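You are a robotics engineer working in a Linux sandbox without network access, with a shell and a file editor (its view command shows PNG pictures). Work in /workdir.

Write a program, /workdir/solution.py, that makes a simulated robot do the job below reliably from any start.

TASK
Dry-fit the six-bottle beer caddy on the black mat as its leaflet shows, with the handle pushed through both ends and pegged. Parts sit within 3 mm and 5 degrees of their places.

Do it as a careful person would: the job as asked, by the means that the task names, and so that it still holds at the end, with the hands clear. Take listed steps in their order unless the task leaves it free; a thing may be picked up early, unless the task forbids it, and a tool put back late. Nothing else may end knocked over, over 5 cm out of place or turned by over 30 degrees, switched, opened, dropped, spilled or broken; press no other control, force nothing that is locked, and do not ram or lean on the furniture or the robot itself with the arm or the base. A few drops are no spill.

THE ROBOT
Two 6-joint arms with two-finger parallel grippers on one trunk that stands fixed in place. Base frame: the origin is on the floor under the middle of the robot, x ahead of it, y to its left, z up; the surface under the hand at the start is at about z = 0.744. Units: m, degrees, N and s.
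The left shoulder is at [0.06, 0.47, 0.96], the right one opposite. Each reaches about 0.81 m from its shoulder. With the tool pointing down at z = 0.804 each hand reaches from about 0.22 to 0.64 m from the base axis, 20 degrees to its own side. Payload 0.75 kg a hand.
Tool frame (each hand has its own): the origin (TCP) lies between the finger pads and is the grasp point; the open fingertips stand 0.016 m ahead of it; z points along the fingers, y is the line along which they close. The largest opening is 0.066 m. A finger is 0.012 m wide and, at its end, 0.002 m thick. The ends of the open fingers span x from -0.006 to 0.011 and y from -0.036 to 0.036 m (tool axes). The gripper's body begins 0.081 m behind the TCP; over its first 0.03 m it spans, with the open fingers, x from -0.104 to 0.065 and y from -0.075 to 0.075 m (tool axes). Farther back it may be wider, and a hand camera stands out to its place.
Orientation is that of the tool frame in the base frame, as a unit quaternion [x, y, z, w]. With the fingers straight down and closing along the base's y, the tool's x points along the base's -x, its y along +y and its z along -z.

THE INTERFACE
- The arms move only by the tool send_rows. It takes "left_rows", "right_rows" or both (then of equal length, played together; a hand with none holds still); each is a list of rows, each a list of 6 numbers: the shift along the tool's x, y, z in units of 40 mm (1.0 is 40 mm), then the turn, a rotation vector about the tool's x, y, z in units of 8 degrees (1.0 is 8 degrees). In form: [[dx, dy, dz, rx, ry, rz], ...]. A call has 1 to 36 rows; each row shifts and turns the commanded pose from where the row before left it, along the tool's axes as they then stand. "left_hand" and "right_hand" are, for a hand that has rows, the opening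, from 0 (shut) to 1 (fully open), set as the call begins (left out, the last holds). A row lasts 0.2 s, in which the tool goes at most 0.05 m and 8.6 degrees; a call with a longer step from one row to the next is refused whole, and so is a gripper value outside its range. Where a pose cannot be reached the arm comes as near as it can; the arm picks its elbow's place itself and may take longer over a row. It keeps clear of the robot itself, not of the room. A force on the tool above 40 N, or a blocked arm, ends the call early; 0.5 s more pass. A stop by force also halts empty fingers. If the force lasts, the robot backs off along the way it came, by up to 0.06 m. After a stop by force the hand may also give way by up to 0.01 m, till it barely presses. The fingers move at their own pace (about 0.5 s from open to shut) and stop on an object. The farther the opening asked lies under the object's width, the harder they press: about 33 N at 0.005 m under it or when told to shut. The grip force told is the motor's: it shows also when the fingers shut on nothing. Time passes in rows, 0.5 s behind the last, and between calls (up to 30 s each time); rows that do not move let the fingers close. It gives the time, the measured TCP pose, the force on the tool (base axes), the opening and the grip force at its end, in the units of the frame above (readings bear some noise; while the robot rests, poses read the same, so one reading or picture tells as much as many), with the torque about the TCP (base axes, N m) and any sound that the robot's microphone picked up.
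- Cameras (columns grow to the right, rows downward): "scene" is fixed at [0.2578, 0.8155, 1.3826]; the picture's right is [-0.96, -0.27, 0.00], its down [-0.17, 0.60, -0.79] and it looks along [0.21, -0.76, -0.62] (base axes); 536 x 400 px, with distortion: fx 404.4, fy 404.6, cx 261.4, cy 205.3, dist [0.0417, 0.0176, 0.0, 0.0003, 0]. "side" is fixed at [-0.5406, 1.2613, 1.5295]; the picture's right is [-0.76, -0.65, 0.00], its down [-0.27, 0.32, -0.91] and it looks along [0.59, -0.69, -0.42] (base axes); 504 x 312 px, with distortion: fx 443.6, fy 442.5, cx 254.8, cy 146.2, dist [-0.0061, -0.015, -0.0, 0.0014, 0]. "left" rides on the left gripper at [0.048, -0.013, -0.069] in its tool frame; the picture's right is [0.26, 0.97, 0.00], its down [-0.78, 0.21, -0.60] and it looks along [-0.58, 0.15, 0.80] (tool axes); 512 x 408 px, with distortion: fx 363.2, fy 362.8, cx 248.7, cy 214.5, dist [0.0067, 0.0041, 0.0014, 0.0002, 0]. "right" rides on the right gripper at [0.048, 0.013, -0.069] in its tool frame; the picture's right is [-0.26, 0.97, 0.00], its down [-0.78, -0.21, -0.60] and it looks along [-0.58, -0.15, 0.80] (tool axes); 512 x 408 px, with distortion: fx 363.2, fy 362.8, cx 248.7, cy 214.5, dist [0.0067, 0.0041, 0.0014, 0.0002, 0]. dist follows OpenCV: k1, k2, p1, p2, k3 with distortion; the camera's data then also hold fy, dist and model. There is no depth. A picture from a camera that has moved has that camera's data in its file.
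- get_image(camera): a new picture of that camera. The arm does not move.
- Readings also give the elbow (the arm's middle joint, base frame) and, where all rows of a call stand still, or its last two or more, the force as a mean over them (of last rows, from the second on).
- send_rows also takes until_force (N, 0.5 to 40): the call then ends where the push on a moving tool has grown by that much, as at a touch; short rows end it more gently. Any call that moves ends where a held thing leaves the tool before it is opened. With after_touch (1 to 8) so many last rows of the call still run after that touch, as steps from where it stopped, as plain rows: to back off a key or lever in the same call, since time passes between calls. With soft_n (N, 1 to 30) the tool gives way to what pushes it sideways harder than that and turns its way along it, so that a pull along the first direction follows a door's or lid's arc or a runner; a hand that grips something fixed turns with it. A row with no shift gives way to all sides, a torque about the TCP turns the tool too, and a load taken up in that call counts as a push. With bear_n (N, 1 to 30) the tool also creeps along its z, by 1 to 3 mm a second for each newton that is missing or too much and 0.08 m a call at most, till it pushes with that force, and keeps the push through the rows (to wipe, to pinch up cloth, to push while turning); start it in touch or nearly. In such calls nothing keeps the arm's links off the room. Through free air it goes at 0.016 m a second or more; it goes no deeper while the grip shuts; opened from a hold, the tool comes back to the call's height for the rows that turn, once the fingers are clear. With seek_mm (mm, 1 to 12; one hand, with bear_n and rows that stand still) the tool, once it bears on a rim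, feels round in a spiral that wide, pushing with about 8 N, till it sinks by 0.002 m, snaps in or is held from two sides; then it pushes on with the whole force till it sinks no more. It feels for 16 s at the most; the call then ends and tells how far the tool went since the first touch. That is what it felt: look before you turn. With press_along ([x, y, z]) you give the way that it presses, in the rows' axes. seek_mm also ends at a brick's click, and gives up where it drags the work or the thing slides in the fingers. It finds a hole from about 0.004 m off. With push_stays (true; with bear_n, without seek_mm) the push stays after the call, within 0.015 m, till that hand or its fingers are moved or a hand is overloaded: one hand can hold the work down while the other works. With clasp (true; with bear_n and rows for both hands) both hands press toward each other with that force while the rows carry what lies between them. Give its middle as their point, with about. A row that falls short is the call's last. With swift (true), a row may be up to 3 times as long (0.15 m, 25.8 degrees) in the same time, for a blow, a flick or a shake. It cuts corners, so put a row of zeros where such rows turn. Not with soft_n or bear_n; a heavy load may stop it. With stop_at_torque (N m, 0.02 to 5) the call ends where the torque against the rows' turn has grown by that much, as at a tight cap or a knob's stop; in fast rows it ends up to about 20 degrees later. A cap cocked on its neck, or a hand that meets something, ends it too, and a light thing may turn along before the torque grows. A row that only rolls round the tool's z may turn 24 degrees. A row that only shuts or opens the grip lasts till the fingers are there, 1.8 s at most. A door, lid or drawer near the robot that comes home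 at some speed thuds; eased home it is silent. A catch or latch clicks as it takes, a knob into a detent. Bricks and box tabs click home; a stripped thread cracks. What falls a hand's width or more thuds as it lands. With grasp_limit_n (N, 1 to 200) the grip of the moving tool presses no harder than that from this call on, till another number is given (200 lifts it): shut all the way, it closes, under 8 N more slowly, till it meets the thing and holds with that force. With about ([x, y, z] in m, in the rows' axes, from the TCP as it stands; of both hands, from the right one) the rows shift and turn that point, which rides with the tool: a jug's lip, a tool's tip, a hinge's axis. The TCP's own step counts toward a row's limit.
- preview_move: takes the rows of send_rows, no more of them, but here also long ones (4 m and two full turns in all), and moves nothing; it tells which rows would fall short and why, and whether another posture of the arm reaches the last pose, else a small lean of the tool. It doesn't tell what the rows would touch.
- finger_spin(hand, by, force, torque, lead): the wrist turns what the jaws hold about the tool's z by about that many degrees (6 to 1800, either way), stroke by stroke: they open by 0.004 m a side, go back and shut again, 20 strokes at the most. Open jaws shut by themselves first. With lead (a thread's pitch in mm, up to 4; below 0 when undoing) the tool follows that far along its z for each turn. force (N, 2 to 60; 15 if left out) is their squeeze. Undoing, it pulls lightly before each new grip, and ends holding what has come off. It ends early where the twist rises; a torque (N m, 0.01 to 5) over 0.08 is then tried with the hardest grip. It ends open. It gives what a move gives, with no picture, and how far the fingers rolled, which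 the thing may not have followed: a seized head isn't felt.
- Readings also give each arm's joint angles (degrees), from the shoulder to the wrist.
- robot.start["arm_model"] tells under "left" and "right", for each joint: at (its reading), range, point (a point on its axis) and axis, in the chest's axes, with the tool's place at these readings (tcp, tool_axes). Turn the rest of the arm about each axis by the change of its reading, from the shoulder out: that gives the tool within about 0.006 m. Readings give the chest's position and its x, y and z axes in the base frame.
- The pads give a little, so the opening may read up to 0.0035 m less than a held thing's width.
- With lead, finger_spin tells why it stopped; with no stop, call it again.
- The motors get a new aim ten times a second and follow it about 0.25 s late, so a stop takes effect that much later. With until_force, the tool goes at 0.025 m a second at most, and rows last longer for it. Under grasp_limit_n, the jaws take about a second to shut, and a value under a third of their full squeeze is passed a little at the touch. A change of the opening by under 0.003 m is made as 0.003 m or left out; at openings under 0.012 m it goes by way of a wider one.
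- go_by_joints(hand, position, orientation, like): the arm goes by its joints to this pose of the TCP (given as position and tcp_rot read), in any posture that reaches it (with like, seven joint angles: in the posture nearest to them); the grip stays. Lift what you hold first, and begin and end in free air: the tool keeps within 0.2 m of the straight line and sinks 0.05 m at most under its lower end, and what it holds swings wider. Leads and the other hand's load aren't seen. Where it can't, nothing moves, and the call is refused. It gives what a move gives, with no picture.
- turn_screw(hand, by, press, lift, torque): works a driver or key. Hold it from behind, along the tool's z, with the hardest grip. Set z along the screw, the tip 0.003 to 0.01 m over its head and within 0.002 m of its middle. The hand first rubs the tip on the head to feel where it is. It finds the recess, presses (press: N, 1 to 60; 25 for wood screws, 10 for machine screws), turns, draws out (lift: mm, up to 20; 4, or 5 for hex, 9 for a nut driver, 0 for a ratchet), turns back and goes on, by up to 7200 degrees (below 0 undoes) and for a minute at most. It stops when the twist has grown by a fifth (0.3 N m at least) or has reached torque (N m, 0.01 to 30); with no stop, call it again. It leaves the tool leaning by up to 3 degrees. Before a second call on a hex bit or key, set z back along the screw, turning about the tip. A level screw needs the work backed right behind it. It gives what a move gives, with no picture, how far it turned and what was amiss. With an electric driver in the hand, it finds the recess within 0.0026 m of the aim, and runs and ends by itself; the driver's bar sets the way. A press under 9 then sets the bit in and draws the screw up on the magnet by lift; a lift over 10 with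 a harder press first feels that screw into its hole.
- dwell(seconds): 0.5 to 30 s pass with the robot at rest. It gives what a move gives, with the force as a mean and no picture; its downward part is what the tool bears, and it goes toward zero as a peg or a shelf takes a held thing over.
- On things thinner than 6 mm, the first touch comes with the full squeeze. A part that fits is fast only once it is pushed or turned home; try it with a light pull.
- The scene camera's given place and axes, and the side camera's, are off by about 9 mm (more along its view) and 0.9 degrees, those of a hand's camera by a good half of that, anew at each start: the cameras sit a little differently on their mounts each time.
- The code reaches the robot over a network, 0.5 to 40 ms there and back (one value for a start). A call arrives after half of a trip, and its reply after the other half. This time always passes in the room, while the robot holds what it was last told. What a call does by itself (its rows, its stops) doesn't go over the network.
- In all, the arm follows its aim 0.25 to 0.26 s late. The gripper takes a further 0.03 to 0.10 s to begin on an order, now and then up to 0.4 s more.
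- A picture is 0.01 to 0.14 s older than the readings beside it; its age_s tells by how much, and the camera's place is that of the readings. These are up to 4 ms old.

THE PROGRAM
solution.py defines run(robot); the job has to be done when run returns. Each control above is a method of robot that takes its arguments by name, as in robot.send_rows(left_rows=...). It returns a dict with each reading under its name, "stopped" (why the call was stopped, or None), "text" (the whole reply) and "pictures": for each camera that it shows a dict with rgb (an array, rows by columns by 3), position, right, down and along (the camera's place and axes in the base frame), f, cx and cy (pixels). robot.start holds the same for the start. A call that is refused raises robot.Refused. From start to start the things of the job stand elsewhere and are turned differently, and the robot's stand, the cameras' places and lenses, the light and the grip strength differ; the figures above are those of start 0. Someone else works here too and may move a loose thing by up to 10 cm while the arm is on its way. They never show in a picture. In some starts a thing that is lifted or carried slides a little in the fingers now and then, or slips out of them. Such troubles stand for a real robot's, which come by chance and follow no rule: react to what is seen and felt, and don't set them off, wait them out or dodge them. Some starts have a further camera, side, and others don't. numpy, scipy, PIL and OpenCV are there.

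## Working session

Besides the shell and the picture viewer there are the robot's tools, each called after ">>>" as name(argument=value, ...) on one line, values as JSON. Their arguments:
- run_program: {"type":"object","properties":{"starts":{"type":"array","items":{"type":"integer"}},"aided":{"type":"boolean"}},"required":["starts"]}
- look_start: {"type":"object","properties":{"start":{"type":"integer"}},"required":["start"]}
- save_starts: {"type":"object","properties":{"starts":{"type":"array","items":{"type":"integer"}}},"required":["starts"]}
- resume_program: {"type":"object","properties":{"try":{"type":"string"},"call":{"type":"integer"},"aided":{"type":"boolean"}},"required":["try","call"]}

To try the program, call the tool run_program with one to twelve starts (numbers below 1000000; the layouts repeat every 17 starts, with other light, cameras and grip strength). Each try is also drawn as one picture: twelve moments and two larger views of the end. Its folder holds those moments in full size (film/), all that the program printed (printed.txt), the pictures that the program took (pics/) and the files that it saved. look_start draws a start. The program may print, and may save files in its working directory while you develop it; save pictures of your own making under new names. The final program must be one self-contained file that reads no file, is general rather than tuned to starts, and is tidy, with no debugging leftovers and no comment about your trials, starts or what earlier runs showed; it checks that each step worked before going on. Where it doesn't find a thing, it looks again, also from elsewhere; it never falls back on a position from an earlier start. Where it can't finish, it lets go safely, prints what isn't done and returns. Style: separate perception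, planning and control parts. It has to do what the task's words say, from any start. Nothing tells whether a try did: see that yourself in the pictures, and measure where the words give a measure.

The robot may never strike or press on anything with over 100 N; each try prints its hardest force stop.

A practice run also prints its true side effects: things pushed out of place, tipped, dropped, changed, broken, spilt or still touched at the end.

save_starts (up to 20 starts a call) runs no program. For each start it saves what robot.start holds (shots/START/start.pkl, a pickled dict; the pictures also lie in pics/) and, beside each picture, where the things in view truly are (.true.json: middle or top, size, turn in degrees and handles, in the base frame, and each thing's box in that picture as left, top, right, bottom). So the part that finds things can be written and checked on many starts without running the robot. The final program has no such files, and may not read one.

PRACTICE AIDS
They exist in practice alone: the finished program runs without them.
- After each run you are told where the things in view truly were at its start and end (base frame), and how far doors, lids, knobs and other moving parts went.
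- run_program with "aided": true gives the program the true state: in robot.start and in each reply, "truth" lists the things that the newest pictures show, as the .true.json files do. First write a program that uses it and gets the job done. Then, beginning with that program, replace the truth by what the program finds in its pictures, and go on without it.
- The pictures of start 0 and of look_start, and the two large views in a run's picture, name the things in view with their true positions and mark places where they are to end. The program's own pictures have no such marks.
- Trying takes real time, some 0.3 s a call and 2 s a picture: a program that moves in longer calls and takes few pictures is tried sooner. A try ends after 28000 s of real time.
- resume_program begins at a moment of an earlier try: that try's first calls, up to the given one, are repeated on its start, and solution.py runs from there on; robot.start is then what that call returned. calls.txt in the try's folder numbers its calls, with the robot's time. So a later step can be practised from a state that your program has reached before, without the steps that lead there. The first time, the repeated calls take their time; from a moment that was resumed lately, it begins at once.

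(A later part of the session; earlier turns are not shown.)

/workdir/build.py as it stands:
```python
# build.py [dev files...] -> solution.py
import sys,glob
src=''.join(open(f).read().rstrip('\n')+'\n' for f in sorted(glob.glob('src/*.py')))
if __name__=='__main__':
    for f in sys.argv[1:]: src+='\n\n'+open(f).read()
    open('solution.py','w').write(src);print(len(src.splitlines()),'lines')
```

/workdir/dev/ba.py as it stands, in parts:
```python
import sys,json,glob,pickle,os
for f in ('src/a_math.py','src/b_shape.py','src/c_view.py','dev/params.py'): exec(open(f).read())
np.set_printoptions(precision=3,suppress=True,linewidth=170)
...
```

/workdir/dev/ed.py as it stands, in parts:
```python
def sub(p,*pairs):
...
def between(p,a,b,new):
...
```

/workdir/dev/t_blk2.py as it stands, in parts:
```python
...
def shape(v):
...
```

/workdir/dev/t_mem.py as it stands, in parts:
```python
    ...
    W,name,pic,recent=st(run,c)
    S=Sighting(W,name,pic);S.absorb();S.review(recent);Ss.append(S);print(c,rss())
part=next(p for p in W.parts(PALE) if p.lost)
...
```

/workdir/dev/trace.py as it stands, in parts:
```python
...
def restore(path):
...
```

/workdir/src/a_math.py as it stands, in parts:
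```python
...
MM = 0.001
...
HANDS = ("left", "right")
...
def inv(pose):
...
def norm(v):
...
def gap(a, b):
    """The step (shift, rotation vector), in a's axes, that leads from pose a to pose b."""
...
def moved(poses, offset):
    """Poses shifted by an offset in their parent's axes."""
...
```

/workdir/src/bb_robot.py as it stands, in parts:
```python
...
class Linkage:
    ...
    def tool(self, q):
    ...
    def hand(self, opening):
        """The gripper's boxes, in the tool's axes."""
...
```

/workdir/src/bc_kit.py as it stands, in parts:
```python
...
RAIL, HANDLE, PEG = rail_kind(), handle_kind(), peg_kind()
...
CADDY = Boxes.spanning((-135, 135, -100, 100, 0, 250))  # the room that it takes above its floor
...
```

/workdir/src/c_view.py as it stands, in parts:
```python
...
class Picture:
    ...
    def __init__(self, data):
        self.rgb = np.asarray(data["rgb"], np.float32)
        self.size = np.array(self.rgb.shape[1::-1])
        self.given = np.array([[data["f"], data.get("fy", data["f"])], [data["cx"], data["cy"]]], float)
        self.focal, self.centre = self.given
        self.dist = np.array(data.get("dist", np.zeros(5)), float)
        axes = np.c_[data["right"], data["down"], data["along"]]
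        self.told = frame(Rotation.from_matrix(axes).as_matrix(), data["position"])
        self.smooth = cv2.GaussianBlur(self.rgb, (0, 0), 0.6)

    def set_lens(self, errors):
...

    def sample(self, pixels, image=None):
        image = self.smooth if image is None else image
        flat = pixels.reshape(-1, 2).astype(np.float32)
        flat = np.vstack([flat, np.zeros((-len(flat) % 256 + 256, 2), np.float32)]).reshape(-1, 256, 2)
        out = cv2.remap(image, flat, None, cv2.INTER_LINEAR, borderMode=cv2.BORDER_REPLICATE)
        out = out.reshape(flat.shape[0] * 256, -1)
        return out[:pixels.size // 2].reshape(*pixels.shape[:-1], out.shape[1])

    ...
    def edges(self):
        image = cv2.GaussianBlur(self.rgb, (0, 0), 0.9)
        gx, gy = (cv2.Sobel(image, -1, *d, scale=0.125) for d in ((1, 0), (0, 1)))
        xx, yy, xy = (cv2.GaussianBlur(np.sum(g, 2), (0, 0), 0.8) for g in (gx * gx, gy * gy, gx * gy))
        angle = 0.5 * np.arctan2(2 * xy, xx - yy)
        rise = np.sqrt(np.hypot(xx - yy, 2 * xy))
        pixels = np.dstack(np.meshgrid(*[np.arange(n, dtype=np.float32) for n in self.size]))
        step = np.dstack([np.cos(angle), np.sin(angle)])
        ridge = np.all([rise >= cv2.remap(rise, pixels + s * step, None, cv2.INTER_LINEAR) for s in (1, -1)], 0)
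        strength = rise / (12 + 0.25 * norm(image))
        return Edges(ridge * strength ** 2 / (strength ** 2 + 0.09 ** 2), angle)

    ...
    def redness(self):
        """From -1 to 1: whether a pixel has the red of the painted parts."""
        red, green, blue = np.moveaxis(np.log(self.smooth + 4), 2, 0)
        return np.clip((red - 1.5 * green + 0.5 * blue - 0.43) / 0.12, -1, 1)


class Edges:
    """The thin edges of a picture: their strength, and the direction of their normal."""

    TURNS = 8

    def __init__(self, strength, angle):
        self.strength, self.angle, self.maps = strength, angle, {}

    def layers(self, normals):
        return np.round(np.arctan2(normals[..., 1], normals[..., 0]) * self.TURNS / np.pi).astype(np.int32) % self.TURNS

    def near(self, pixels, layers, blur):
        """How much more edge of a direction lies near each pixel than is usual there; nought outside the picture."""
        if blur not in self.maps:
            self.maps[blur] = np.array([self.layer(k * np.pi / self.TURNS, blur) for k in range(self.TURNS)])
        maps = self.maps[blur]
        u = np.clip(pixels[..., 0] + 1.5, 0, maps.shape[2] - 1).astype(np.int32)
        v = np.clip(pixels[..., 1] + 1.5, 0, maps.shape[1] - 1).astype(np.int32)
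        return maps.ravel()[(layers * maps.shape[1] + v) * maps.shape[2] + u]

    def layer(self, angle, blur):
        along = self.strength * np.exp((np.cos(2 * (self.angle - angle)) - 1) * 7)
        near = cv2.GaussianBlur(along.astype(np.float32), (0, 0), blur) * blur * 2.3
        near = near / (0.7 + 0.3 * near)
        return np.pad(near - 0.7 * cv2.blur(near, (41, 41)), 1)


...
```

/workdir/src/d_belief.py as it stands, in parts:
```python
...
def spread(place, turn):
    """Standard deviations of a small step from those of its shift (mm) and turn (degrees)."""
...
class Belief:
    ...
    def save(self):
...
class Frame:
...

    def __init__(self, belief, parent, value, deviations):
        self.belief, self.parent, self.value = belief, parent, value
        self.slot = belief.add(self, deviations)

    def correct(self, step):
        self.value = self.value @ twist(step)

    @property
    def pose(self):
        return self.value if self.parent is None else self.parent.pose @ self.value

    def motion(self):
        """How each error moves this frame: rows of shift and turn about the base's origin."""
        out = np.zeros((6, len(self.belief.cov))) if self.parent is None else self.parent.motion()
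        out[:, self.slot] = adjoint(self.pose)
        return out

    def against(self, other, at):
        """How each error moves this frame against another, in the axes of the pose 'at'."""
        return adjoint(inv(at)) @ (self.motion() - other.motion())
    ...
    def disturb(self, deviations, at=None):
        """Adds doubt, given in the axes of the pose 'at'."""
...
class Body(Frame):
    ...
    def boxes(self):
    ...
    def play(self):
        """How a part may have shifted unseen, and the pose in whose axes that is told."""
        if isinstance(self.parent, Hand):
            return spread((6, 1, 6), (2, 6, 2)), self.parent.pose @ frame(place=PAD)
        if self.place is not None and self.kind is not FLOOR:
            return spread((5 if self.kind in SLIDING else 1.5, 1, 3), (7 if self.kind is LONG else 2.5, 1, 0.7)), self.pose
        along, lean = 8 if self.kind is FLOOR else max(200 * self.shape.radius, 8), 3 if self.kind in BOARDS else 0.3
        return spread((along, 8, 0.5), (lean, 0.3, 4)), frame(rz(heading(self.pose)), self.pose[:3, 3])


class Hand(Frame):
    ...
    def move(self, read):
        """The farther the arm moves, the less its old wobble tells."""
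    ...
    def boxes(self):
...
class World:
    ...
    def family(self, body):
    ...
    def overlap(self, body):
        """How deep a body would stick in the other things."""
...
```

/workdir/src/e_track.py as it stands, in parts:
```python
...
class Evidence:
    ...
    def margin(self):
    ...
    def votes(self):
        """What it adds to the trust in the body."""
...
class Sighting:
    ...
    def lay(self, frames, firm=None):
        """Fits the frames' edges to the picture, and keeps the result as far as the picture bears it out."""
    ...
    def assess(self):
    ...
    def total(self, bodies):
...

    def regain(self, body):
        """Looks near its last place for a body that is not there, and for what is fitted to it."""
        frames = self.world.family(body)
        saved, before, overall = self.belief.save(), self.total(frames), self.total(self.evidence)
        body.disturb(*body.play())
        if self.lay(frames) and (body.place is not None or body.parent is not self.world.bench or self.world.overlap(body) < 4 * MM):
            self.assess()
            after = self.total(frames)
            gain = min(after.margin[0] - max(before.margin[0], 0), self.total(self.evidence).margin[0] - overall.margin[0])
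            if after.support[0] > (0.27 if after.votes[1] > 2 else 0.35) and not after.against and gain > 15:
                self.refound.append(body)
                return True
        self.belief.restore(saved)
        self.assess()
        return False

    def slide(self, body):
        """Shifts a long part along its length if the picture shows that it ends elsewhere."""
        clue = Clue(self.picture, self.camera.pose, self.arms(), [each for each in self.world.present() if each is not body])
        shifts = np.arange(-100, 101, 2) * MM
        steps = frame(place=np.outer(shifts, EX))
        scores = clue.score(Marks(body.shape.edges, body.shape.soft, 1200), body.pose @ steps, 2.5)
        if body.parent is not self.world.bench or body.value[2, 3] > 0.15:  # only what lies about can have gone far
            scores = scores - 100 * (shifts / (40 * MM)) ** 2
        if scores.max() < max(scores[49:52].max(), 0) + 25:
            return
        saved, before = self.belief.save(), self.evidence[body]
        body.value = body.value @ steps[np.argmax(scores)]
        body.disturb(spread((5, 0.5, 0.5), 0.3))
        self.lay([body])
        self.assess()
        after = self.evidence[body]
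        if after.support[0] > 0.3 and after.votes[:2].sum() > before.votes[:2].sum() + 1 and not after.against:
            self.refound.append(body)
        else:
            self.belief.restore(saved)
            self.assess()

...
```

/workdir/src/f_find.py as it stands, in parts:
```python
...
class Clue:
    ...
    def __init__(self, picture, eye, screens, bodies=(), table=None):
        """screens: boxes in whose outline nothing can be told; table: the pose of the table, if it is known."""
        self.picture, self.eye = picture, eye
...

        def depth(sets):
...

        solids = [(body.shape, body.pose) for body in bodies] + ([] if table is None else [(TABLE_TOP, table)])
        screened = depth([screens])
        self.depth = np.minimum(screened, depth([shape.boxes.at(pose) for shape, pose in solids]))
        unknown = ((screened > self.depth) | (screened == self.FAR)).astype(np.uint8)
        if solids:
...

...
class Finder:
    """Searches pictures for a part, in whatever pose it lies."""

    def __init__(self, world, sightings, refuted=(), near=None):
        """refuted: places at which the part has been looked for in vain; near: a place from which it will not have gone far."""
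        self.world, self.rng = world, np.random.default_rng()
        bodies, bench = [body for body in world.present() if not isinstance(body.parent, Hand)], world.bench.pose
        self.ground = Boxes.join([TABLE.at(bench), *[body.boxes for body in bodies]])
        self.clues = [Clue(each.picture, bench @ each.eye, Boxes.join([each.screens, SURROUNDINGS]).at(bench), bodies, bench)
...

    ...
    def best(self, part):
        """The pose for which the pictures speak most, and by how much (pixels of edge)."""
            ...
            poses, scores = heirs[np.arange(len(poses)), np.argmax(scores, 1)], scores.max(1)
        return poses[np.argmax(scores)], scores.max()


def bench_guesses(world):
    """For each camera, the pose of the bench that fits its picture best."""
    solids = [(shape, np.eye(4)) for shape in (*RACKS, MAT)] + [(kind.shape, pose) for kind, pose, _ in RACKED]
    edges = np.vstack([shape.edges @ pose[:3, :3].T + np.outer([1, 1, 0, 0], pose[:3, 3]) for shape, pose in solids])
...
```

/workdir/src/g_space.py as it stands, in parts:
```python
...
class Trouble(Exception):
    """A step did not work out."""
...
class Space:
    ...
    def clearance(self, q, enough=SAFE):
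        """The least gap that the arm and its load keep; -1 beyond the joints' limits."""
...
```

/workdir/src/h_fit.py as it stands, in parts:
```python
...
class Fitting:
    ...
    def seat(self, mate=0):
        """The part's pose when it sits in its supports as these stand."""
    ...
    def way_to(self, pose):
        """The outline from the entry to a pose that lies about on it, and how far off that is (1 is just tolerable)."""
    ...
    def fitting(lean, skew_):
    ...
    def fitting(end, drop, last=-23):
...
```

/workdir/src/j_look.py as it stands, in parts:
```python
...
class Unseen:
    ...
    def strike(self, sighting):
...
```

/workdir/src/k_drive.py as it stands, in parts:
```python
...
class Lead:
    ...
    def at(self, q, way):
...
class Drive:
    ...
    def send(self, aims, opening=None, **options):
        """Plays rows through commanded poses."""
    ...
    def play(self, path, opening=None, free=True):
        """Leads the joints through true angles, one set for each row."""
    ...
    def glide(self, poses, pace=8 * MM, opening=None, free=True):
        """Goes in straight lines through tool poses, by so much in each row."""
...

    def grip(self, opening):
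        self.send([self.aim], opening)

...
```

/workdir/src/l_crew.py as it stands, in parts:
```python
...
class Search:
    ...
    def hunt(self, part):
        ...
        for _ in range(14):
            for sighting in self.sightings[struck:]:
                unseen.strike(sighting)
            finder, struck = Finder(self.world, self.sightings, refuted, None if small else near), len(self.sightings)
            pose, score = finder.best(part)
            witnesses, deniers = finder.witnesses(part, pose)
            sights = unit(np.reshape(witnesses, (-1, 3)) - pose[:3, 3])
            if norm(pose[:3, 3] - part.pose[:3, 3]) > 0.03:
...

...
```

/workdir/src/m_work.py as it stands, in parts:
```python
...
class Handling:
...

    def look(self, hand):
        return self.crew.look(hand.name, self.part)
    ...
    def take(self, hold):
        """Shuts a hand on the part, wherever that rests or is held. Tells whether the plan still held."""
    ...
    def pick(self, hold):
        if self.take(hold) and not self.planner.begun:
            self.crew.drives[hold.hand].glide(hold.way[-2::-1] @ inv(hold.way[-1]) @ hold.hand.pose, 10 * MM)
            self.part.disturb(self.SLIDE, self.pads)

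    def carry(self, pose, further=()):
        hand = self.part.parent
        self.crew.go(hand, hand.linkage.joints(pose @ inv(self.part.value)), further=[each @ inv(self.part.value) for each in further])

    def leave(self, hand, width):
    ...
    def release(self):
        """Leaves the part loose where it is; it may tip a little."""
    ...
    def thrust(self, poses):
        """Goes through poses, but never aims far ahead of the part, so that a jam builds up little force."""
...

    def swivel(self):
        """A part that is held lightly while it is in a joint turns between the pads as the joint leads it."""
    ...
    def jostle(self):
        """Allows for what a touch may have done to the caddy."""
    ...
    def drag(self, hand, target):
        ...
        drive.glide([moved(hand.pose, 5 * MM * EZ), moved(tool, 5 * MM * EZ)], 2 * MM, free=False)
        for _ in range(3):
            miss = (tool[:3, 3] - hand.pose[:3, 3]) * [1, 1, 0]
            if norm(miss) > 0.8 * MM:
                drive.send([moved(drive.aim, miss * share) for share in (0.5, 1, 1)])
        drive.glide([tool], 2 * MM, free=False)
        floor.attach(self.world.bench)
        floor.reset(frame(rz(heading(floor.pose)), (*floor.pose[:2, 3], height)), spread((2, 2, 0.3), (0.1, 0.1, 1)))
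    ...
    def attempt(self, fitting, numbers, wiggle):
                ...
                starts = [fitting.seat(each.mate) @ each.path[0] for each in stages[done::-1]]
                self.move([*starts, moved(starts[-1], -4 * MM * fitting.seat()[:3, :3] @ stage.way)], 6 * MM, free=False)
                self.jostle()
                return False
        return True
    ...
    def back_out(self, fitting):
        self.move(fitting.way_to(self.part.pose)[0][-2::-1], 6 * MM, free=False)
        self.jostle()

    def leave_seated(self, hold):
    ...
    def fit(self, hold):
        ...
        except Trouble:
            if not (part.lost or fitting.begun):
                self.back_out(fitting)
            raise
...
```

```bash
cd /workdir && python3 - <<'E'
exec(open('dev/ed.py').read())
sub('src/c_view.py',
'self.rgb = np.asarray(data["rgb"], np.float32)','self.rgb = np.asarray(data["rgb"])',
'''        self.smooth = cv2.GaussianBlur(self.rgb, (0, 0), 0.6)
''','''
    def blurred(self, sigma):
        return cv2.GaussianBlur(self.rgb.astype(np.float32), (0, 0), sigma)

    @cached_property
    def smooth(self):
        return self.blurred(0.6)

    def shed(self):
        """Frees the bulk of what has been worked out."""
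        vars(self).pop("smooth", None)
        self.edges.maps.clear()
''',
'''    def sample(self, pixels, image=None):
        image = self.smooth if image is None else image
''','''    def sample(self, pixels):
''','out = cv2.remap(image, flat, None','out = cv2.remap(self.smooth, flat, None',
'image = cv2.GaussianBlur(self.rgb, (0, 0), 0.9)','image = self.blurred(0.9)',
'np.log(self.smooth + 4)','np.log(self.blurred(0.6) + 4)',
'''    TURNS = 8
''','''    TURNS, GRAIN = 8, 40
''',
'''        return maps.ravel()[(layers * maps.shape[1] + v) * maps.shape[2] + u]''','''        return maps.ravel()[(layers * maps.shape[1] + v) * maps.shape[2] + u].astype(np.float32) / self.GRAIN''',
'''        return np.pad(near - 0.7 * cv2.blur(near, (41, 41)), 1)''','''        return np.pad(np.clip(np.round((near - 0.7 * cv2.blur(near, (41, 41))) * self.GRAIN), -127, 127).astype(np.int8), 1)''')
sub('src/f_find.py','''        screened = depth([screens])
''','''        screened = depth([screens, *[body.boxes for body in bodies if body.kind is HANDLE]])  # its rounded edges show anywhere on it
''','''        self.world, self.rng = world, np.random.default_rng()
        bodies, bench''','''        self.world, self.rng = world, np.random.default_rng()
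        sightings = [each for k, each in enumerate(sightings) if each.name not in HANDS or k >= len(sightings) - self.LATEST]
        bodies, bench''','''    """Searches pictures for a part, in whatever pose it lies."""
''','''    """Searches pictures for a part, in whatever pose it lies."""

    LATEST = 18  # how many of the hands' pictures it takes
''')
sub('src/l_crew.py','''                unseen.strike(sighting)
''','''                unseen.strike(sighting)
                sighting.picture.shed()
''','''            finder, struck = Finder(self.world, self.sightings, refuted, None if small else near), len(self.sightings)
            pose, score = finder.best(part)
            witnesses, deniers = finder.witnesses(part, pose)
''','''            struck = len(self.sightings)
            pose, score, witnesses, deniers = Finder(self.world, self.sightings, refuted, None if small else near).guess(part)
''')
sub('src/f_find.py','''        return poses[np.argmax(scores)], scores.max()
''','''        return poses[np.argmax(scores)], scores.max()

    def guess(self, part):
        pose, score = self.best(part)
        return pose, score, *self.witnesses(part, pose)
''')
between('src/e_track.py','    def regain(self, body):','    def slide(self','''    def refind(self, body, share):
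        """Looks for a body, and for what is fitted to it, within a share of its play."""
        frames, held, (play, at) = self.world.family(body), isinstance(body.parent, Hand), body.play()
        saved, last, before, overall = self.belief.save(), body.pose, self.total(frames), self.total(self.evidence)
        body.disturb(play * share, at)
        if self.lay(frames) and (body.place is not None or held or self.world.overlap(body) < 4 * MM):
            self.assess()
            after = self.total(frames)
            gain = min(after.margin[0] - max(before.margin[0], 0), self.total(self.evidence).margin[0] - overall.margin[0])
            unproven = held and body.may_slide and abs(gap(last, body.pose)[0]) > 3.5 * MM and after.votes[1] < 1.2
            if after.support[0] > (0.27 if after.votes[1] > 2 else 0.35) and not (after.against or unproven) and gain > 15:
                self.refound.append(body)
                return True
        self.belief.restore(saved)
        self.assess()
        return False

    def regain(self, body):
        """Looks near its last place for a body that is not there; if it is held, very near first."""
        return isinstance(body.parent, Hand) and self.refind(body, 0.35) or self.refind(body, 1)

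''')
sub('src/d_belief.py','spread((6, 1, 6), (2, 6, 2))','spread((6, 0.7, 6), (1.3, 6, 1.3))')
sub('src/k_drive.py','''    def grip(self, opening):''','''    def relax(self):
        """Takes the command back to where the arm is, so that it presses on nothing."""
        read, self.lead.way = self.hand.parent.read, np.zeros(6)
        self.send([self.linkage.tool(read + self.lead.at(read, self.lead.way))] * 2)

    def grip(self, opening):''')
sub('src/m_work.py','''    def swivel(self):''','''    def withdraw(self, poses):
        """Draws the part back through poses. If it sticks, it is left where it is, to be taken anew."""
        self.thrust(poses)
        self.jostle()
        if norm(gap(self.part.pose, poses[-1])[:3]) > 12 * MM:
            self.abandon()
            raise Trouble(f"the {self.part.kind.name} has stuck")

    def abandon(self):
        self.crew.drives[self.part.parent].relax()
        self.release()

    def swivel(self):''',
'''                self.move([*starts, moved(starts[-1], -4 * MM * fitting.seat()[:3, :3] @ stage.way)], 6 * MM, free=False)
                self.jostle()
''','''                self.withdraw([*starts[:-1], moved(starts[-1], -4 * MM * fitting.seat()[:3, :3] @ stage.way)])
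''',
'''        self.move(fitting.way_to(self.part.pose)[0][-2::-1], 6 * MM, free=False)
        self.jostle()
''','''        for _ in range(3):
            with suppress(Trouble):
                return self.withdraw(fitting.way_to(self.part.pose)[0][-2::-1]) if self.held else None
        if self.held:
            self.abandon()
''','''            if not (part.lost or fitting.begun):
''','''            if not fitting.begun:
''','''    def look(self, hand):''','''    @property
    def held(self):
        return isinstance(self.part.parent, Hand)

    def look(self, hand):''',
'''        if self.take(hold) and not self.planner.begun:
            self.crew.drives[hold.hand].glide(hold.way[-2::-1] @ inv(hold.way[-1]) @ hold.hand.pose, 10 * MM)
            self.part.disturb(self.SLIDE, self.pads)
''','''        if self.take(hold) and not self.planner.begun:
            poses = hold.way[-2::-1] @ inv(hold.way[-1]) @ self.part.pose
            if self.part.boxes.clearance(CADDY.at(self.world.floor.pose), 0) < 0:
                self.withdraw(poses)
            else:
                self.move(poses, 10 * MM)
            self.part.disturb(self.SLIDE, self.pads)
''')
E
grep -n "\.sample(" src/*.py; python3 dev/t_h2.py 040_start136 657 659 | grep -v dx; sed -i 's/^    S=Sighting(W,name,pic);S.absorb();S.review(recent);Ss.append(S);print(c,rss())/    S=Sighting(W,name,pic);S.absorb();S.review(recent);Ss.append(S);pic.shed();W.pictures={};print(c,rss())/' dev/t_mem.py; python3 dev/t_mem.py 040_start141 25; sed -n 60,86p dev/trace.py
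```

```text
src/c_view.py:74:        colour = self.sample(grid).mean(1)
657 absorbed [ 0.2 -0.3 -0.1 -0.5 -0.2  0.1] amount [270.  23. 215.  31.] found [220.   7. 196.  16.] votes [ 5.1  0.4 16.3  1.2] total margin 787 found 1347
657 reviewed [ 0.2 -0.3 -0.1 -0.5 -0.2  0.1] amount [270.  23. 215.  31.] found [220.   7. 196.  16.] votes [ 5.1  0.4 16.3  1.2] total margin 787 found 1347
659 absorbed [ 0.1  0.  -0.2  0.4 -0.1  0.1] amount [260.  23. 206.  31.] found [194.  -3. 188.   9.] votes [ 4.3 -0.7 15.7  0.4] total margin 798 found 1356
659 reviewed [-2.8  0.1 -1.3  1.1 -1.   0.1] amount [270.  25. 216.  30.] found [264.  23. 209.  31.] votes [ 6.5  2.  17.7  2.7] total margin 869 found 1432
(91, 106)
3 (134, 186)
5 (137, 189)
8 (140, 191)
10 (147, 199)
12 (151, 202)
14 (149, 202)
16 (149, 202)
18 (159, 211)
21 (159, 211)
23 (165, 216)
25 (165, 216)
finder (186, 242) 2.342616081237793
[ 0.335 -0.004  0.761] 149.6862334590193 (223, 242) 6.816033124923706
finder (268, 324) 2.335352659225464
[ 0.387 -0.013  0.771] 217.88940603218782 (268, 324) 6.6713478565216064
def _take(H,h): STATE['grip']=h.grip;return nm(H.part)+' '+hdesc(h,H.part.pose)
wrap(Handling,'take',_take,lambda H,r,h:r and inhand(H.part))
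def _fit(H,h): STATE['grip']=h.twin@STATE.get('grip',h.grip);return nm(H.part)+' fitting %.1f '%h.fitting.cost+hdesc(h,h.fitting.outline()[-1]@h.twin)
wrap(Handling,'fit',_fit,lambda H,r,h:(sp(misfit(H.world,H.part,h.fitting.place)[0]),'floor',sp(gap(H.world.mat.pose@ON_MAT,H.world.floor.pose))))
wrap(Handling,'line_up',lambda H,f,s:'',lambda H,r,f,s:'doubt %.2f'%H.question(f,s).doubt())
wrap(Handling,'stroke',lambda H,f,s:'',lambda H,r,f,s:r)
wrap(Handling,'remainder',None,lambda H,r,f,s:'%.1f of %.1f astray %.1f off %s'%(r[0]/MM,s.slack/MM,r[1]/MM,sp(gap(f.seat(s.mate)@s.path[-1],H.part.pose))))
wrap(Handling,'back_out',lambda H,f:'');wrap(Handling,'put_down',lambda H:'');wrap(Handling,'approach',None,lambda H,r,h:'REPLAN' if r is None else None)
def onb(T): b=inv(STATE['world'].bench.pose)@T;return '%s x%s z%s'%((b[:3,3]/MM+[552,-2,740]).round(0),b[:3,0].round(2),b[:3,2].round(2))
wrap(Search,'seek',lambda S,p:nm(p),lambda S,r,p:(p.lost,onb(p.pose)))
wrap(Search,'sweep',lambda S,u:'%.0f'%u.odds.sum())
wrap(Crew,'inspect',lambda C,p,*a:nm(p)+' trust %s'%p.trust,lambda C,r,p,*a:'trust %s'%p.trust)
wrap(Finder,'best',None,lambda F,r,p:'%s score %.0f wit %d %s'%(onb(r[0]),r[1],len(F.witnesses(p,r[0])[0]),[tuple(int(v[0]) for v in c.weigh(Marks(p.shape.edges,p.shape.soft,300),r[0][None],1.5,p.kind.red)) for c in F.clues]))
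wrap(Job,'inspect',None,lambda J,r,h:'CHECK handle off %.1f doubt %s pegs %s'%(r/MM,sp(h.doubt(J.world.floor)),[sp(misfit(J.world,p,p.place)[0])[0] for p in J.world.fitted(PEG)]));wrap(Job,'recover',lambda J:'');wrap(Job,'adopt',None,lambda J,r,p,pl:(nm(p),r,sp(misfit(J.world,p,pl)[0])) if norm(misfit(J.world,p,pl)[0][:3])<.1 else None)
def _slide(S,b): STATE['pre']=b.pose
_sl=Sighting.slide
def _slide(S,b):
    p=b.pose;_sl(S,b)
    if not np.array_equal(p,b.pose): say('regain slide True',nm(b),sp(gap(p,b.pose)))
Sighting.slide=_slide
wrap(Planner,'plan',None,lambda P,r,f:[(h.hand.name,round(float(h.cost),1)) for h in r])
wrap(Handling,'drag',lambda H,h,t:h.name,lambda H,r,h,t:('floor',sp(gap(H.world.mat.pose@ON_MAT,H.world.floor.pose))))
def _send(d,r,aims,*a,**k):
    p=d.world.held(d.hand)
    with open('joints.pkl','ab') as f: pickle.dump((STATE['rec'].n,d.hand.name,np.array([d.linkage.joints(x) for x in aims]),d.hand.parent.read,d.lead.way,d.lead.terms(d.hand.parent.read,d.lead.way),STATE['rec'].last['clock'],STATE['rec'].last[d.hand.name+'_contact_force'],sys._getframe(2).f_locals.get('free')),f)
wrap(Drive,'send',None,_send)
wrap(Lookout,'best',None,lambda L,r,*a,**k:'%s promise %.2f'%(L.hand.name,r[1]))
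```

```bash
cd /workdir && cat dev/cfg && python3 build.py dev/trace.py dev/ex6.py && wc -l src/*.py solution.py && ls runs | tail -20 && df -h . | tail -1 && free -m
```

```text
dict()
3564 lines
   124 src/a_math.py
   236 src/b_shape.py
   118 src/bb_robot.py
   132 src/bc_kit.py
   194 src/c_view.py
   328 src/d_belief.py
   299 src/e_track.py
   204 src/f_find.py
   143 src/g_space.py
   280 src/h_fit.py
   313 src/i_grip.py
   133 src/j_look.py
   176 src/k_drive.py
   166 src/l_crew.py
   376 src/m_work.py
   190 src/n_job.py
  3564 solution.py
  6976 total
035_start114
035_start116
035_start117
035_start118
035_start119
036_start117
037_start120
037_start123
037_start128
037_start130
037_start132
037_start133
038_start128
039_start133
040_start136
040_start137
040_start141
040_start145
040_start150
040_start151
/dev/vda        252G   14G   68G  17% /
               total        used        free      shared  buff/cache   available
Mem:            3984         398        3441          13         399        3586
Swap:              0           0           0
```

```bash
cd /workdir && cat src/m_work.py
```

```text
# ---------------------------------------------------------------- control: taking, handing over and fitting a part

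class Handling:
    """Brings one part into one place."""

    SLIDE = spread((0.7, 0.2, 0.7), (0.4, 1.2, 0.4))  # how a part may shift between the pads when it is pushed
    AHEAD = 20 * MM

    def __init__(self, crew, part):
        self.crew, self.world, self.part, self.planner = crew, crew.world, part, Planner(crew.world, part)

    @property
    def pads(self):
        return self.part.parent.pose @ frame(place=PAD)

    @property
    def held(self):
        return isinstance(self.part.parent, Hand)

    def look(self, hand):
        return self.crew.look(hand.name, self.part)

    def way_off(self, hand, grip, width):
        """A straight way of the fingers off the part, as tool poses in its axes, and how wide they can open on it."""
        pose, others = self.part.pose, [Space.arm_of(self.world.other(hand), margin=0)]
        lines, _ = self.planner.exits(self.planner.space(hand, width, others), (pose @ grip)[None], grip[None], Planner.GRACE)
        tools = np.array([pose @ grip, *lines[0]])
        widths = width + np.array([0, 6, 12, 20]) * MM
        room = np.array([(self.planner.space(hand, each, others).clearance(hand.linkage.joints(tools), 8 * MM).min(),
                          hand.linkage.hand(each + SPARE).at(tools).clearance(self.part.boxes, 3 * MM).min()) for each in widths])
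        return inv(pose) @ lines[0], widths[np.all(room >= room[0] - 0.5 * MM, 1)][-1] + SPARE

    def approach(self, hold):
        """Brings the open hand before the part and looks. Gives the way in, or None if the part is not where that led."""
        part, hand = self.part, hold.hand
        line, opening = self.way_off(hand, hold.grip, hold.width)
        aim = part.pose @ hold.grip
        q = hand.linkage.joints(part.pose @ line[-1])
        wide = self.crew.space(hand, FULL_OPEN, []).clearance(q) > 15 * MM
        self.crew.go(hand, q, FULL_OPEN if wide else opening, np.array([aim, part.pose @ line[1]]))
        part.trust = np.minimum(part.trust, 0.5)
        self.look(hand)
        if part.trust[0] < 0.5 or part.sureness < 0:
            raise Trouble(f"the {part.kind.name} is not where it was")
        space = self.planner.space(hand, hold.width)
        free = space.reach(part.pose @ np.array([hold.grip, *line]), MM)[1] > -2 * Planner.GRACE
        return (line, opening) if free and norm(gap(aim, part.pose @ hold.grip) / spread(20, 15)) < 1 else None

    def take(self, hold):
        """Shuts a hand on the part, wherever that rests or is held. Tells whether the plan still held."""
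        part, hand, drive = self.part, hold.hand, self.crew.drives[hold.hand]
        way = self.approach(hold)
        if way is None:
            return False
        line, opening = way
        tools = part.pose @ line
        try:
            drive.glide(tools[-2::-1], 12 * MM, opening)
            at = part.pose @ hold.grip @ frame(place=PAD)
            if Question(self.world, part, (hand, at, spread(1.0, 1.5))).doubt() > 1:
                self.look(hand)
            drive.glide([part.pose @ hold.grip], 5 * MM)
            drive.settle(part.pose @ hold.grip, at, spread((1.5, 1.5, 1), 1.5), 3)
            drive.clasp(hold.fitting.squeeze if hold.fitting else FULL_SQUEEZE)
            if not max(hold.width - 4.5 * MM, EMPTY) < hand.opening < hold.width + 2.5 * MM:
                raise Trouble(f"the fingers missed the {part.kind.name}")
        except Trouble:
            part.trust[:] = 0
            drive.grip(opening)
            drive.glide(tools[1:], 12 * MM)
            raise
        if part.parent is self.world.bench:
            part.rest = part.value
        part.attach(hand)
        part.disturb(spread((0.5, 4, 0.5), (3, 0.7, 3)), self.pads)
        misses = gap(np.eye(4), inv(self.pads) @ hand.pose @ inv(hold.grip) @ inv(part.pose) @ self.pads)
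        part.constrain(hand, self.pads, misses, spread((np.inf, 0.4, np.inf), (1, np.inf, 1)))
        return True

    def pick(self, hold):
        if self.take(hold) and not self.planner.begun:
            poses = hold.way[-2::-1] @ inv(hold.way[-1]) @ self.part.pose
            if self.part.boxes.clearance(CADDY.at(self.world.floor.pose), 0) < 0:
                self.withdraw(poses)
            else:
                self.move(poses, 10 * MM)
            self.part.disturb(self.SLIDE, self.pads)

    def carry(self, pose, further=()):
        hand = self.part.parent
        self.crew.go(hand, hand.linkage.joints(pose @ inv(self.part.value)), further=[each @ inv(self.part.value) for each in further])

    def leave(self, hand, width):
        """Opens the fingers and draws them off the part."""
        drive, (line, opening) = self.crew.drives[hand], self.way_off(hand, inv(self.part.pose) @ hand.pose, width)
        drive.grip(opening)
        if hand.opening < opening - 2 * MM:  # the fingers are wedged in a gap
            drive.grip(hand.opening - 3.2 * MM)
        drive.glide(self.part.pose @ line[:3], 12 * MM)

    def hand_over(self, giver, taker):
        self.carry(taker.pose, [taker.pose])
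        if self.take(taker):
            self.leave(giver.hand, giver.width)
            self.part.disturb(self.SLIDE, self.pads)

    def release(self):
        """Leaves the part loose where it is; it may tip a little."""
        hand = self.part.parent
        self.part.attach(self.world.bench)
        self.leave(hand, hand.opening + 2 * MM)
        self.part.trust[:] = 0
        self.part.disturb(spread((1.5, 1, 2), (1, 3.5, 1.5)))

    def lay_down(self, pose):
        self.carry(moved(pose, 0.06 * EZ))
        self.move([moved(pose, -2 * MM * EZ)], 5 * MM, free=False)
        self.release()

    def put_down(self):
        if self.part.kind is HANDLE and threaded(self.world):
            return self.release()
        hand = self.part.parent
        cost, pose = self.planner.resting_place(Hold(hand, inv(self.part.value), hand.opening + 2 * MM))
        if not np.isfinite(cost):
            raise NoWay(f"there is no room to put the {self.part.kind.name} down")
        return self.lay_down(pose)

    def move(self, poses, pace, free=True):
        self.crew.drives[self.part.parent].glide(np.array(poses) @ inv(self.part.value), pace, free=free)
        self.swivel()

    def thrust(self, poses):
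        """Goes through poses, but never aims far ahead of the part, so that a jam builds up little force."""
        for pose in poses:
            before = np.inf
            while (distance := norm(gap(self.part.pose, pose)[:3])) > self.AHEAD:
                if before - distance < 4 * MM:
                    return
                self.move([blend(self.part.pose, pose, self.AHEAD / distance)], 6 * MM, free=False)
                before = distance
            self.move([pose], 6 * MM, free=False)

    def withdraw(self, poses):
        """Draws the part back through poses. If it sticks, it is left where it is, to be taken anew."""
        self.thrust(poses)
        self.jostle()
        if norm(gap(self.part.pose, poses[-1])[:3]) > 12 * MM:
            self.abandon()
            raise Trouble(f"the {self.part.kind.name} has stuck")

    def abandon(self):
        self.crew.drives[self.part.parent].relax()
        self.release()

    def swivel(self):
        """A part that is held lightly while it is in a joint turns between the pads as the joint leads it."""
        if self.planner.begun:
            fitting = self.planner.fittings[0]
            support, point = fitting.mates[0]
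            joint = fitting.seat() @ frame(place=point)
            self.part.disturb(spread((1, 0.2, 0.3), (0.3, 1.5, 1.5)), frame(self.part.pose[:3, :3], self.pads[:3, 3]))
            misses = np.r_[local(self.part.pose, joint[:3, 3]) + 0.4 * MM * EZ, np.zeros(3)]
            self.part.constrain(support, joint, misses, spread((np.inf, 0.6, 0.6), np.inf))

    def question(self, fitting, stage):
        support, point = fitting.mates[stage.mate]
        at, ignored = fitting.seat(stage.mate) @ frame(place=point), np.full(3, np.inf)
        return Question(self.world, self.part, (support, at, np.r_[stage.tolerance[:3], ignored]),
                        (self.world.floor, at, np.r_[ignored, stage.tolerance[3:]]))

    def watch(self, fitting, stage, used):
        """Brings the idle hand's camera to where it will see the start of a stage best, out of the part's way."""
        hand, grip = self.part.parent, inv(self.part.value)
        room = self.crew.sweep(hand, np.array([hand.pose, *fitting.outline() @ grip]))
        with supposing(self.world, hand, hand.linkage.joints(fitting.seat(stage.mate) @ stage.path[0] @ grip)):
            q = self.crew.post(self.world.other(hand), self.question(fitting, stage), room, used)
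        self.crew.stand(self.world.other(hand), q)

    def sight(self, fitting, stage):
        """Looks, if need be from several sides, until the part and the caddy are both plainly seen."""
        part, watcher, used = self.part, self.world.other(self.part.parent), []
        part.trust[:] = 0
        for _ in range(4):
            self.watch(fitting, stage, used)
            sighting = self.look(watcher)
            if min(sighting.evidence[part].support[0], sighting.total(self.world.family(self.world.floor)).support[0]) > 0.3:
                for eye in (watcher, part.parent):
                    if part.sureness < 1:
                        self.look(eye)
                if part.sureness >= 1:
                    return
            used.append(sighting.camera.pose[:3, 3])
            part.disturb(self.SLIDE * 3, self.pads)
        raise Trouble(f"the {part.kind.name} or the caddy is not seen where it should be")

    def line_up(self, fitting, stage):
        """Brings the part to the start of a stage, as exactly as that needs."""
        hand, watcher = self.part.parent, self.world.other(self.part.parent)
        self.sight(fitting, stage)
        if not np.isfinite(self.planner.present_cost([fitting], np.eye(4)[None], 3 * Planner.GRACE)[0]):
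            raise Trouble(f"the {self.part.kind.name} has shifted too far in the fingers")
        if norm(fitting.sockets()[0] - fitting.mates[0][1]) > fitting.leeway:
            raise Trouble(f"the {fitting.mates[0][0].kind.name} has shifted")
        self.move([fitting.seat(stage.mate) @ stage.path[0]], 8 * MM)
        for eye in (watcher, hand):
            if self.question(fitting, stage).doubt() > 1:
                self.look(eye)
        if self.part.sureness < 1 or self.question(fitting, stage).doubt() > 1.7:
            with suppress(NoWay):
                self.watch(fitting, stage, [self.world.cameras[watcher.name].pose[:3, 3]])
            self.look(watcher)
        for again in (True, True, False):
            at, before = self.question(fitting, stage).terms[0][1], hand.pose
            self.crew.drives[hand].settle(fitting.seat(stage.mate) @ stage.path[0] @ inv(self.part.value), at, stage.tolerance * 1.2)
            self.swivel()
            if not again or norm(apply(hand.pose @ inv(before), at[:3, 3]) - at[:3, 3]) < 1.5 * MM:
                return
            self.look(watcher)

    def remainder(self, fitting, stage):
        """Looks how far the part has stayed short of the end of a stage, and how far it has gone astray."""
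        self.part.disturb(self.SLIDE, self.pads)
        self.jostle()
        sighting = self.look(self.world.other(self.part.parent))
        if sighting.total(self.world.family(self.world.floor)).support[0] < 0.15:
            raise Trouble("the caddy has been pushed out of place")
        joints = np.array([point for _, point in fitting.mates])
        points = np.clip(local(stage.path[-1], joints), self.part.shape.low, self.part.shape.high)
        misses = apply(stage.path[-1], points) - local(fitting.seat(stage.mate), apply(self.part.pose, points))
        return np.max(misses @ stage.way), norm(np.cross(misses, stage.way)).max()

    def stroke(self, fitting, stage):
        """Moves the part along a stage's path, and presses on where the joint guides it. Tells whether it got there."""
        guided, drive = stage.tolerance is None, self.crew.drives[self.part.parent]
        poses = fitting.seat(stage.mate) @ np.array(stage.path[1:])
        if guided:
            self.thrust(poses)
        else:
            self.move(poses, 2 * MM, free=False)
        short, astray = self.remainder(fitting, stage)
        for limit in np.array([14, 9, 5] * guided) * MM:
            if stage.slack < abs(short) < limit and astray < stage.play:
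                push = fitting.seat(stage.mate)[:3, :3] @ stage.way * np.clip(short, -5 * MM, 5 * MM)
                drive.send([moved(drive.aim, push * share) for share in (0.5, 1, 1)])
                short, astray = self.remainder(fitting, stage)
        return short < max(stage.slack, 2 * MM) and astray < 1.5 * stage.play

    def jostle(self):
        """Allows for what a touch may have done to the caddy."""
        self.world.floor.disturb(spread((0.3, 0.3, 0), (0, 0, 0.15)))
        leans = {PANEL: 0.7, LONG: 0.3 if self.world.fitted(SHORT) else 2}
        for part in self.world.fitted():
            if part is not self.world.floor:
                part.disturb(spread((2.5 if part.kind in SLIDING else 0.1, 0.1, 0.1), (leans.get(part.kind, 0.3), 0.05, 0.05)))
                if part is not self.part:
                    part.confine()

    def tip_up(self, hand, seat, width):
        """Leads a leaning part upright between the loosened fingers, until it stays so."""
        part, drive, beyond = self.part, self.crew.drives[hand], 0.0
        point = local(part.pose, apply(hand.pose, PAD)) * [1, 0, 1]
        for _ in range(6):
            lean = local(seat, apply(part.pose, point))[1]
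            if abs(lean) < 3 * MM:
                return
            beyond -= np.sign(lean) * 2 * MM
            drive.grip(width + 7 * MM)
            drive.glide([moved(hand.pose, apply(seat, point + beyond * EY) - apply(hand.pose, PAD))], 3 * MM)
            drive.grip(width + 22 * MM)
            part.reset(seat, spread(0.5, (7, 0.3, 0.4)))
            self.look(self.world.other(hand))

    def drag(self, hand, target):
        """Takes the floor by one end and brings that end to where it is in the target pose."""
        floor, drive = self.part, self.crew.drives[hand]
        holds = self.planner.holds(hand, self.planner.options(hand, floor.pose[None]))
        if not holds:
            return
        hold = min(holds.values(), key=lambda each: each.cost)
        end = apply(hold.grip, PAD)
        if norm((apply(floor.pose, end) - apply(target, end))[:2]) < 1.5 * MM:
            return
        if not self.take(hold):
            return
        along = np.sign(end[0]) * (apply(target, end) - apply(floor.pose, end * [-1.05, 1, 1]))
        turn = about(apply(floor.pose, end), rz(np.arctan2(along[1], along[0]) - heading(floor.pose)))
        height, tool = floor.pose[2, 3], moved(turn @ hand.pose, (apply(target, end) - apply(floor.pose, end)) * [1, 1, 0])
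        drive.glide([moved(hand.pose, 5 * MM * EZ), moved(tool, 5 * MM * EZ)], 2 * MM, free=False)
        for _ in range(3):
            miss = (tool[:3, 3] - hand.pose[:3, 3]) * [1, 1, 0]
            if norm(miss) > 0.8 * MM:
                drive.send([moved(drive.aim, miss * share) for share in (0.5, 1, 1)])
        drive.glide([tool], 2 * MM, free=False)
        floor.attach(self.world.bench)
        floor.reset(frame(rz(heading(floor.pose)), (*floor.pose[:2, 3], height)), spread((2, 2, 0.3), (0.1, 0.1, 1)))
        self.leave(hand, hold.width)
        self.crew.ask(hand, Question(self.world, floor, (self.world.mat, floor.pose, spread(1, 0.3))))

    def attempt(self, fitting, numbers, wiggle):
        """Lines the part up for some stages and goes through them, or else back to their start."""
        self.line_up(fitting, fitting.stages(wiggle)[numbers[0]])
        stages = [fitting.stages(wiggle)[number] for number in numbers]
        for done, stage in enumerate(stages):
            if not self.stroke(fitting, stage):
                starts = [fitting.seat(each.mate) @ each.path[0] for each in stages[done::-1]]
                self.withdraw([*starts[:-1], moved(starts[-1], -4 * MM * fitting.seat()[:3, :3] @ stage.way)])
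                return False
        return True

    def insert(self, fitting):
        stages = fitting.stages(0)
        starts = [number for number, stage in enumerate(stages) if stage.tolerance is not None]
        for numbers in map(range, starts, starts[1:] + [len(stages)]):
            if not any(self.attempt(fitting, numbers, wiggle) for wiggle in (2, 2.5, 3, 3.5)):
                raise Trouble(f"the {self.part.kind.name} does not go in")

    def back_out(self, fitting):
        for _ in range(3):
            with suppress(Trouble):
                return self.withdraw(fitting.way_to(self.part.pose)[0][-2::-1]) if self.held else None
        if self.held:
            self.abandon()

    def leave_seated(self, hold):
        part, fitting = self.part, hold.fitting
        part.attach(self.world.floor)
        part.place, part.trust[:] = fitting.place, 0
        if part.kind is LONG:
            self.tip_up(hold.hand, fitting.seat(), hold.width)
        self.leave(hold.hand, hold.width)
        self.jostle()
        seat = fitting.seat() @ shift(x=local(fitting.seat(), part.pose[:3, 3])[0] * (part.kind in SLIDING))
        for pose in (seat, part.pose):  # it has slid home, or it has stuck
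            part.reset(pose, spread((1.5 if part.kind in SLIDING else 0.5, 0.5, 0.5), (1.5, 0.3, 0.4)))
            if not self.look(self.world.other(hold.hand)).evidence[part].against:
                return
            part.trust[:] = 0
        part.reset(seat, spread((1, 1, 2), 1.5))

    def fit(self, hold):
        part, fitting = self.part, hold.fitting
        part.relabel(inv(hold.twin))
        outline = fitting.outline()
        if fitting.begun:
            self.move(outline[:1], 6 * MM, free=False)
        else:
            self.carry(outline[0], outline[1::2])
        try:
            self.insert(fitting)
        except Trouble:
            if not fitting.begun:
                self.back_out(fitting)
            raise
        if fitting.halfway:
            self.release()
            self.look(self.world.other(hold.hand))
        else:
            self.leave_seated(hold)

    def run(self, fittings, place):
        for _ in range(14):
            holds = self.planner.plan(fittings(self.world, place))
            if self.part.parent is not holds[0].hand:
                self.pick(holds[0])
            elif len(holds) > 1:
                self.hand_over(*holds)
            elif holds[0].fitting:
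                self.fit(holds[0])
            else:
                self.lay_down(holds[0].pose)
            if self.part.place is not None:
                return
        raise NoWay(f"no good grip was found on the {self.part.kind.name}")
```

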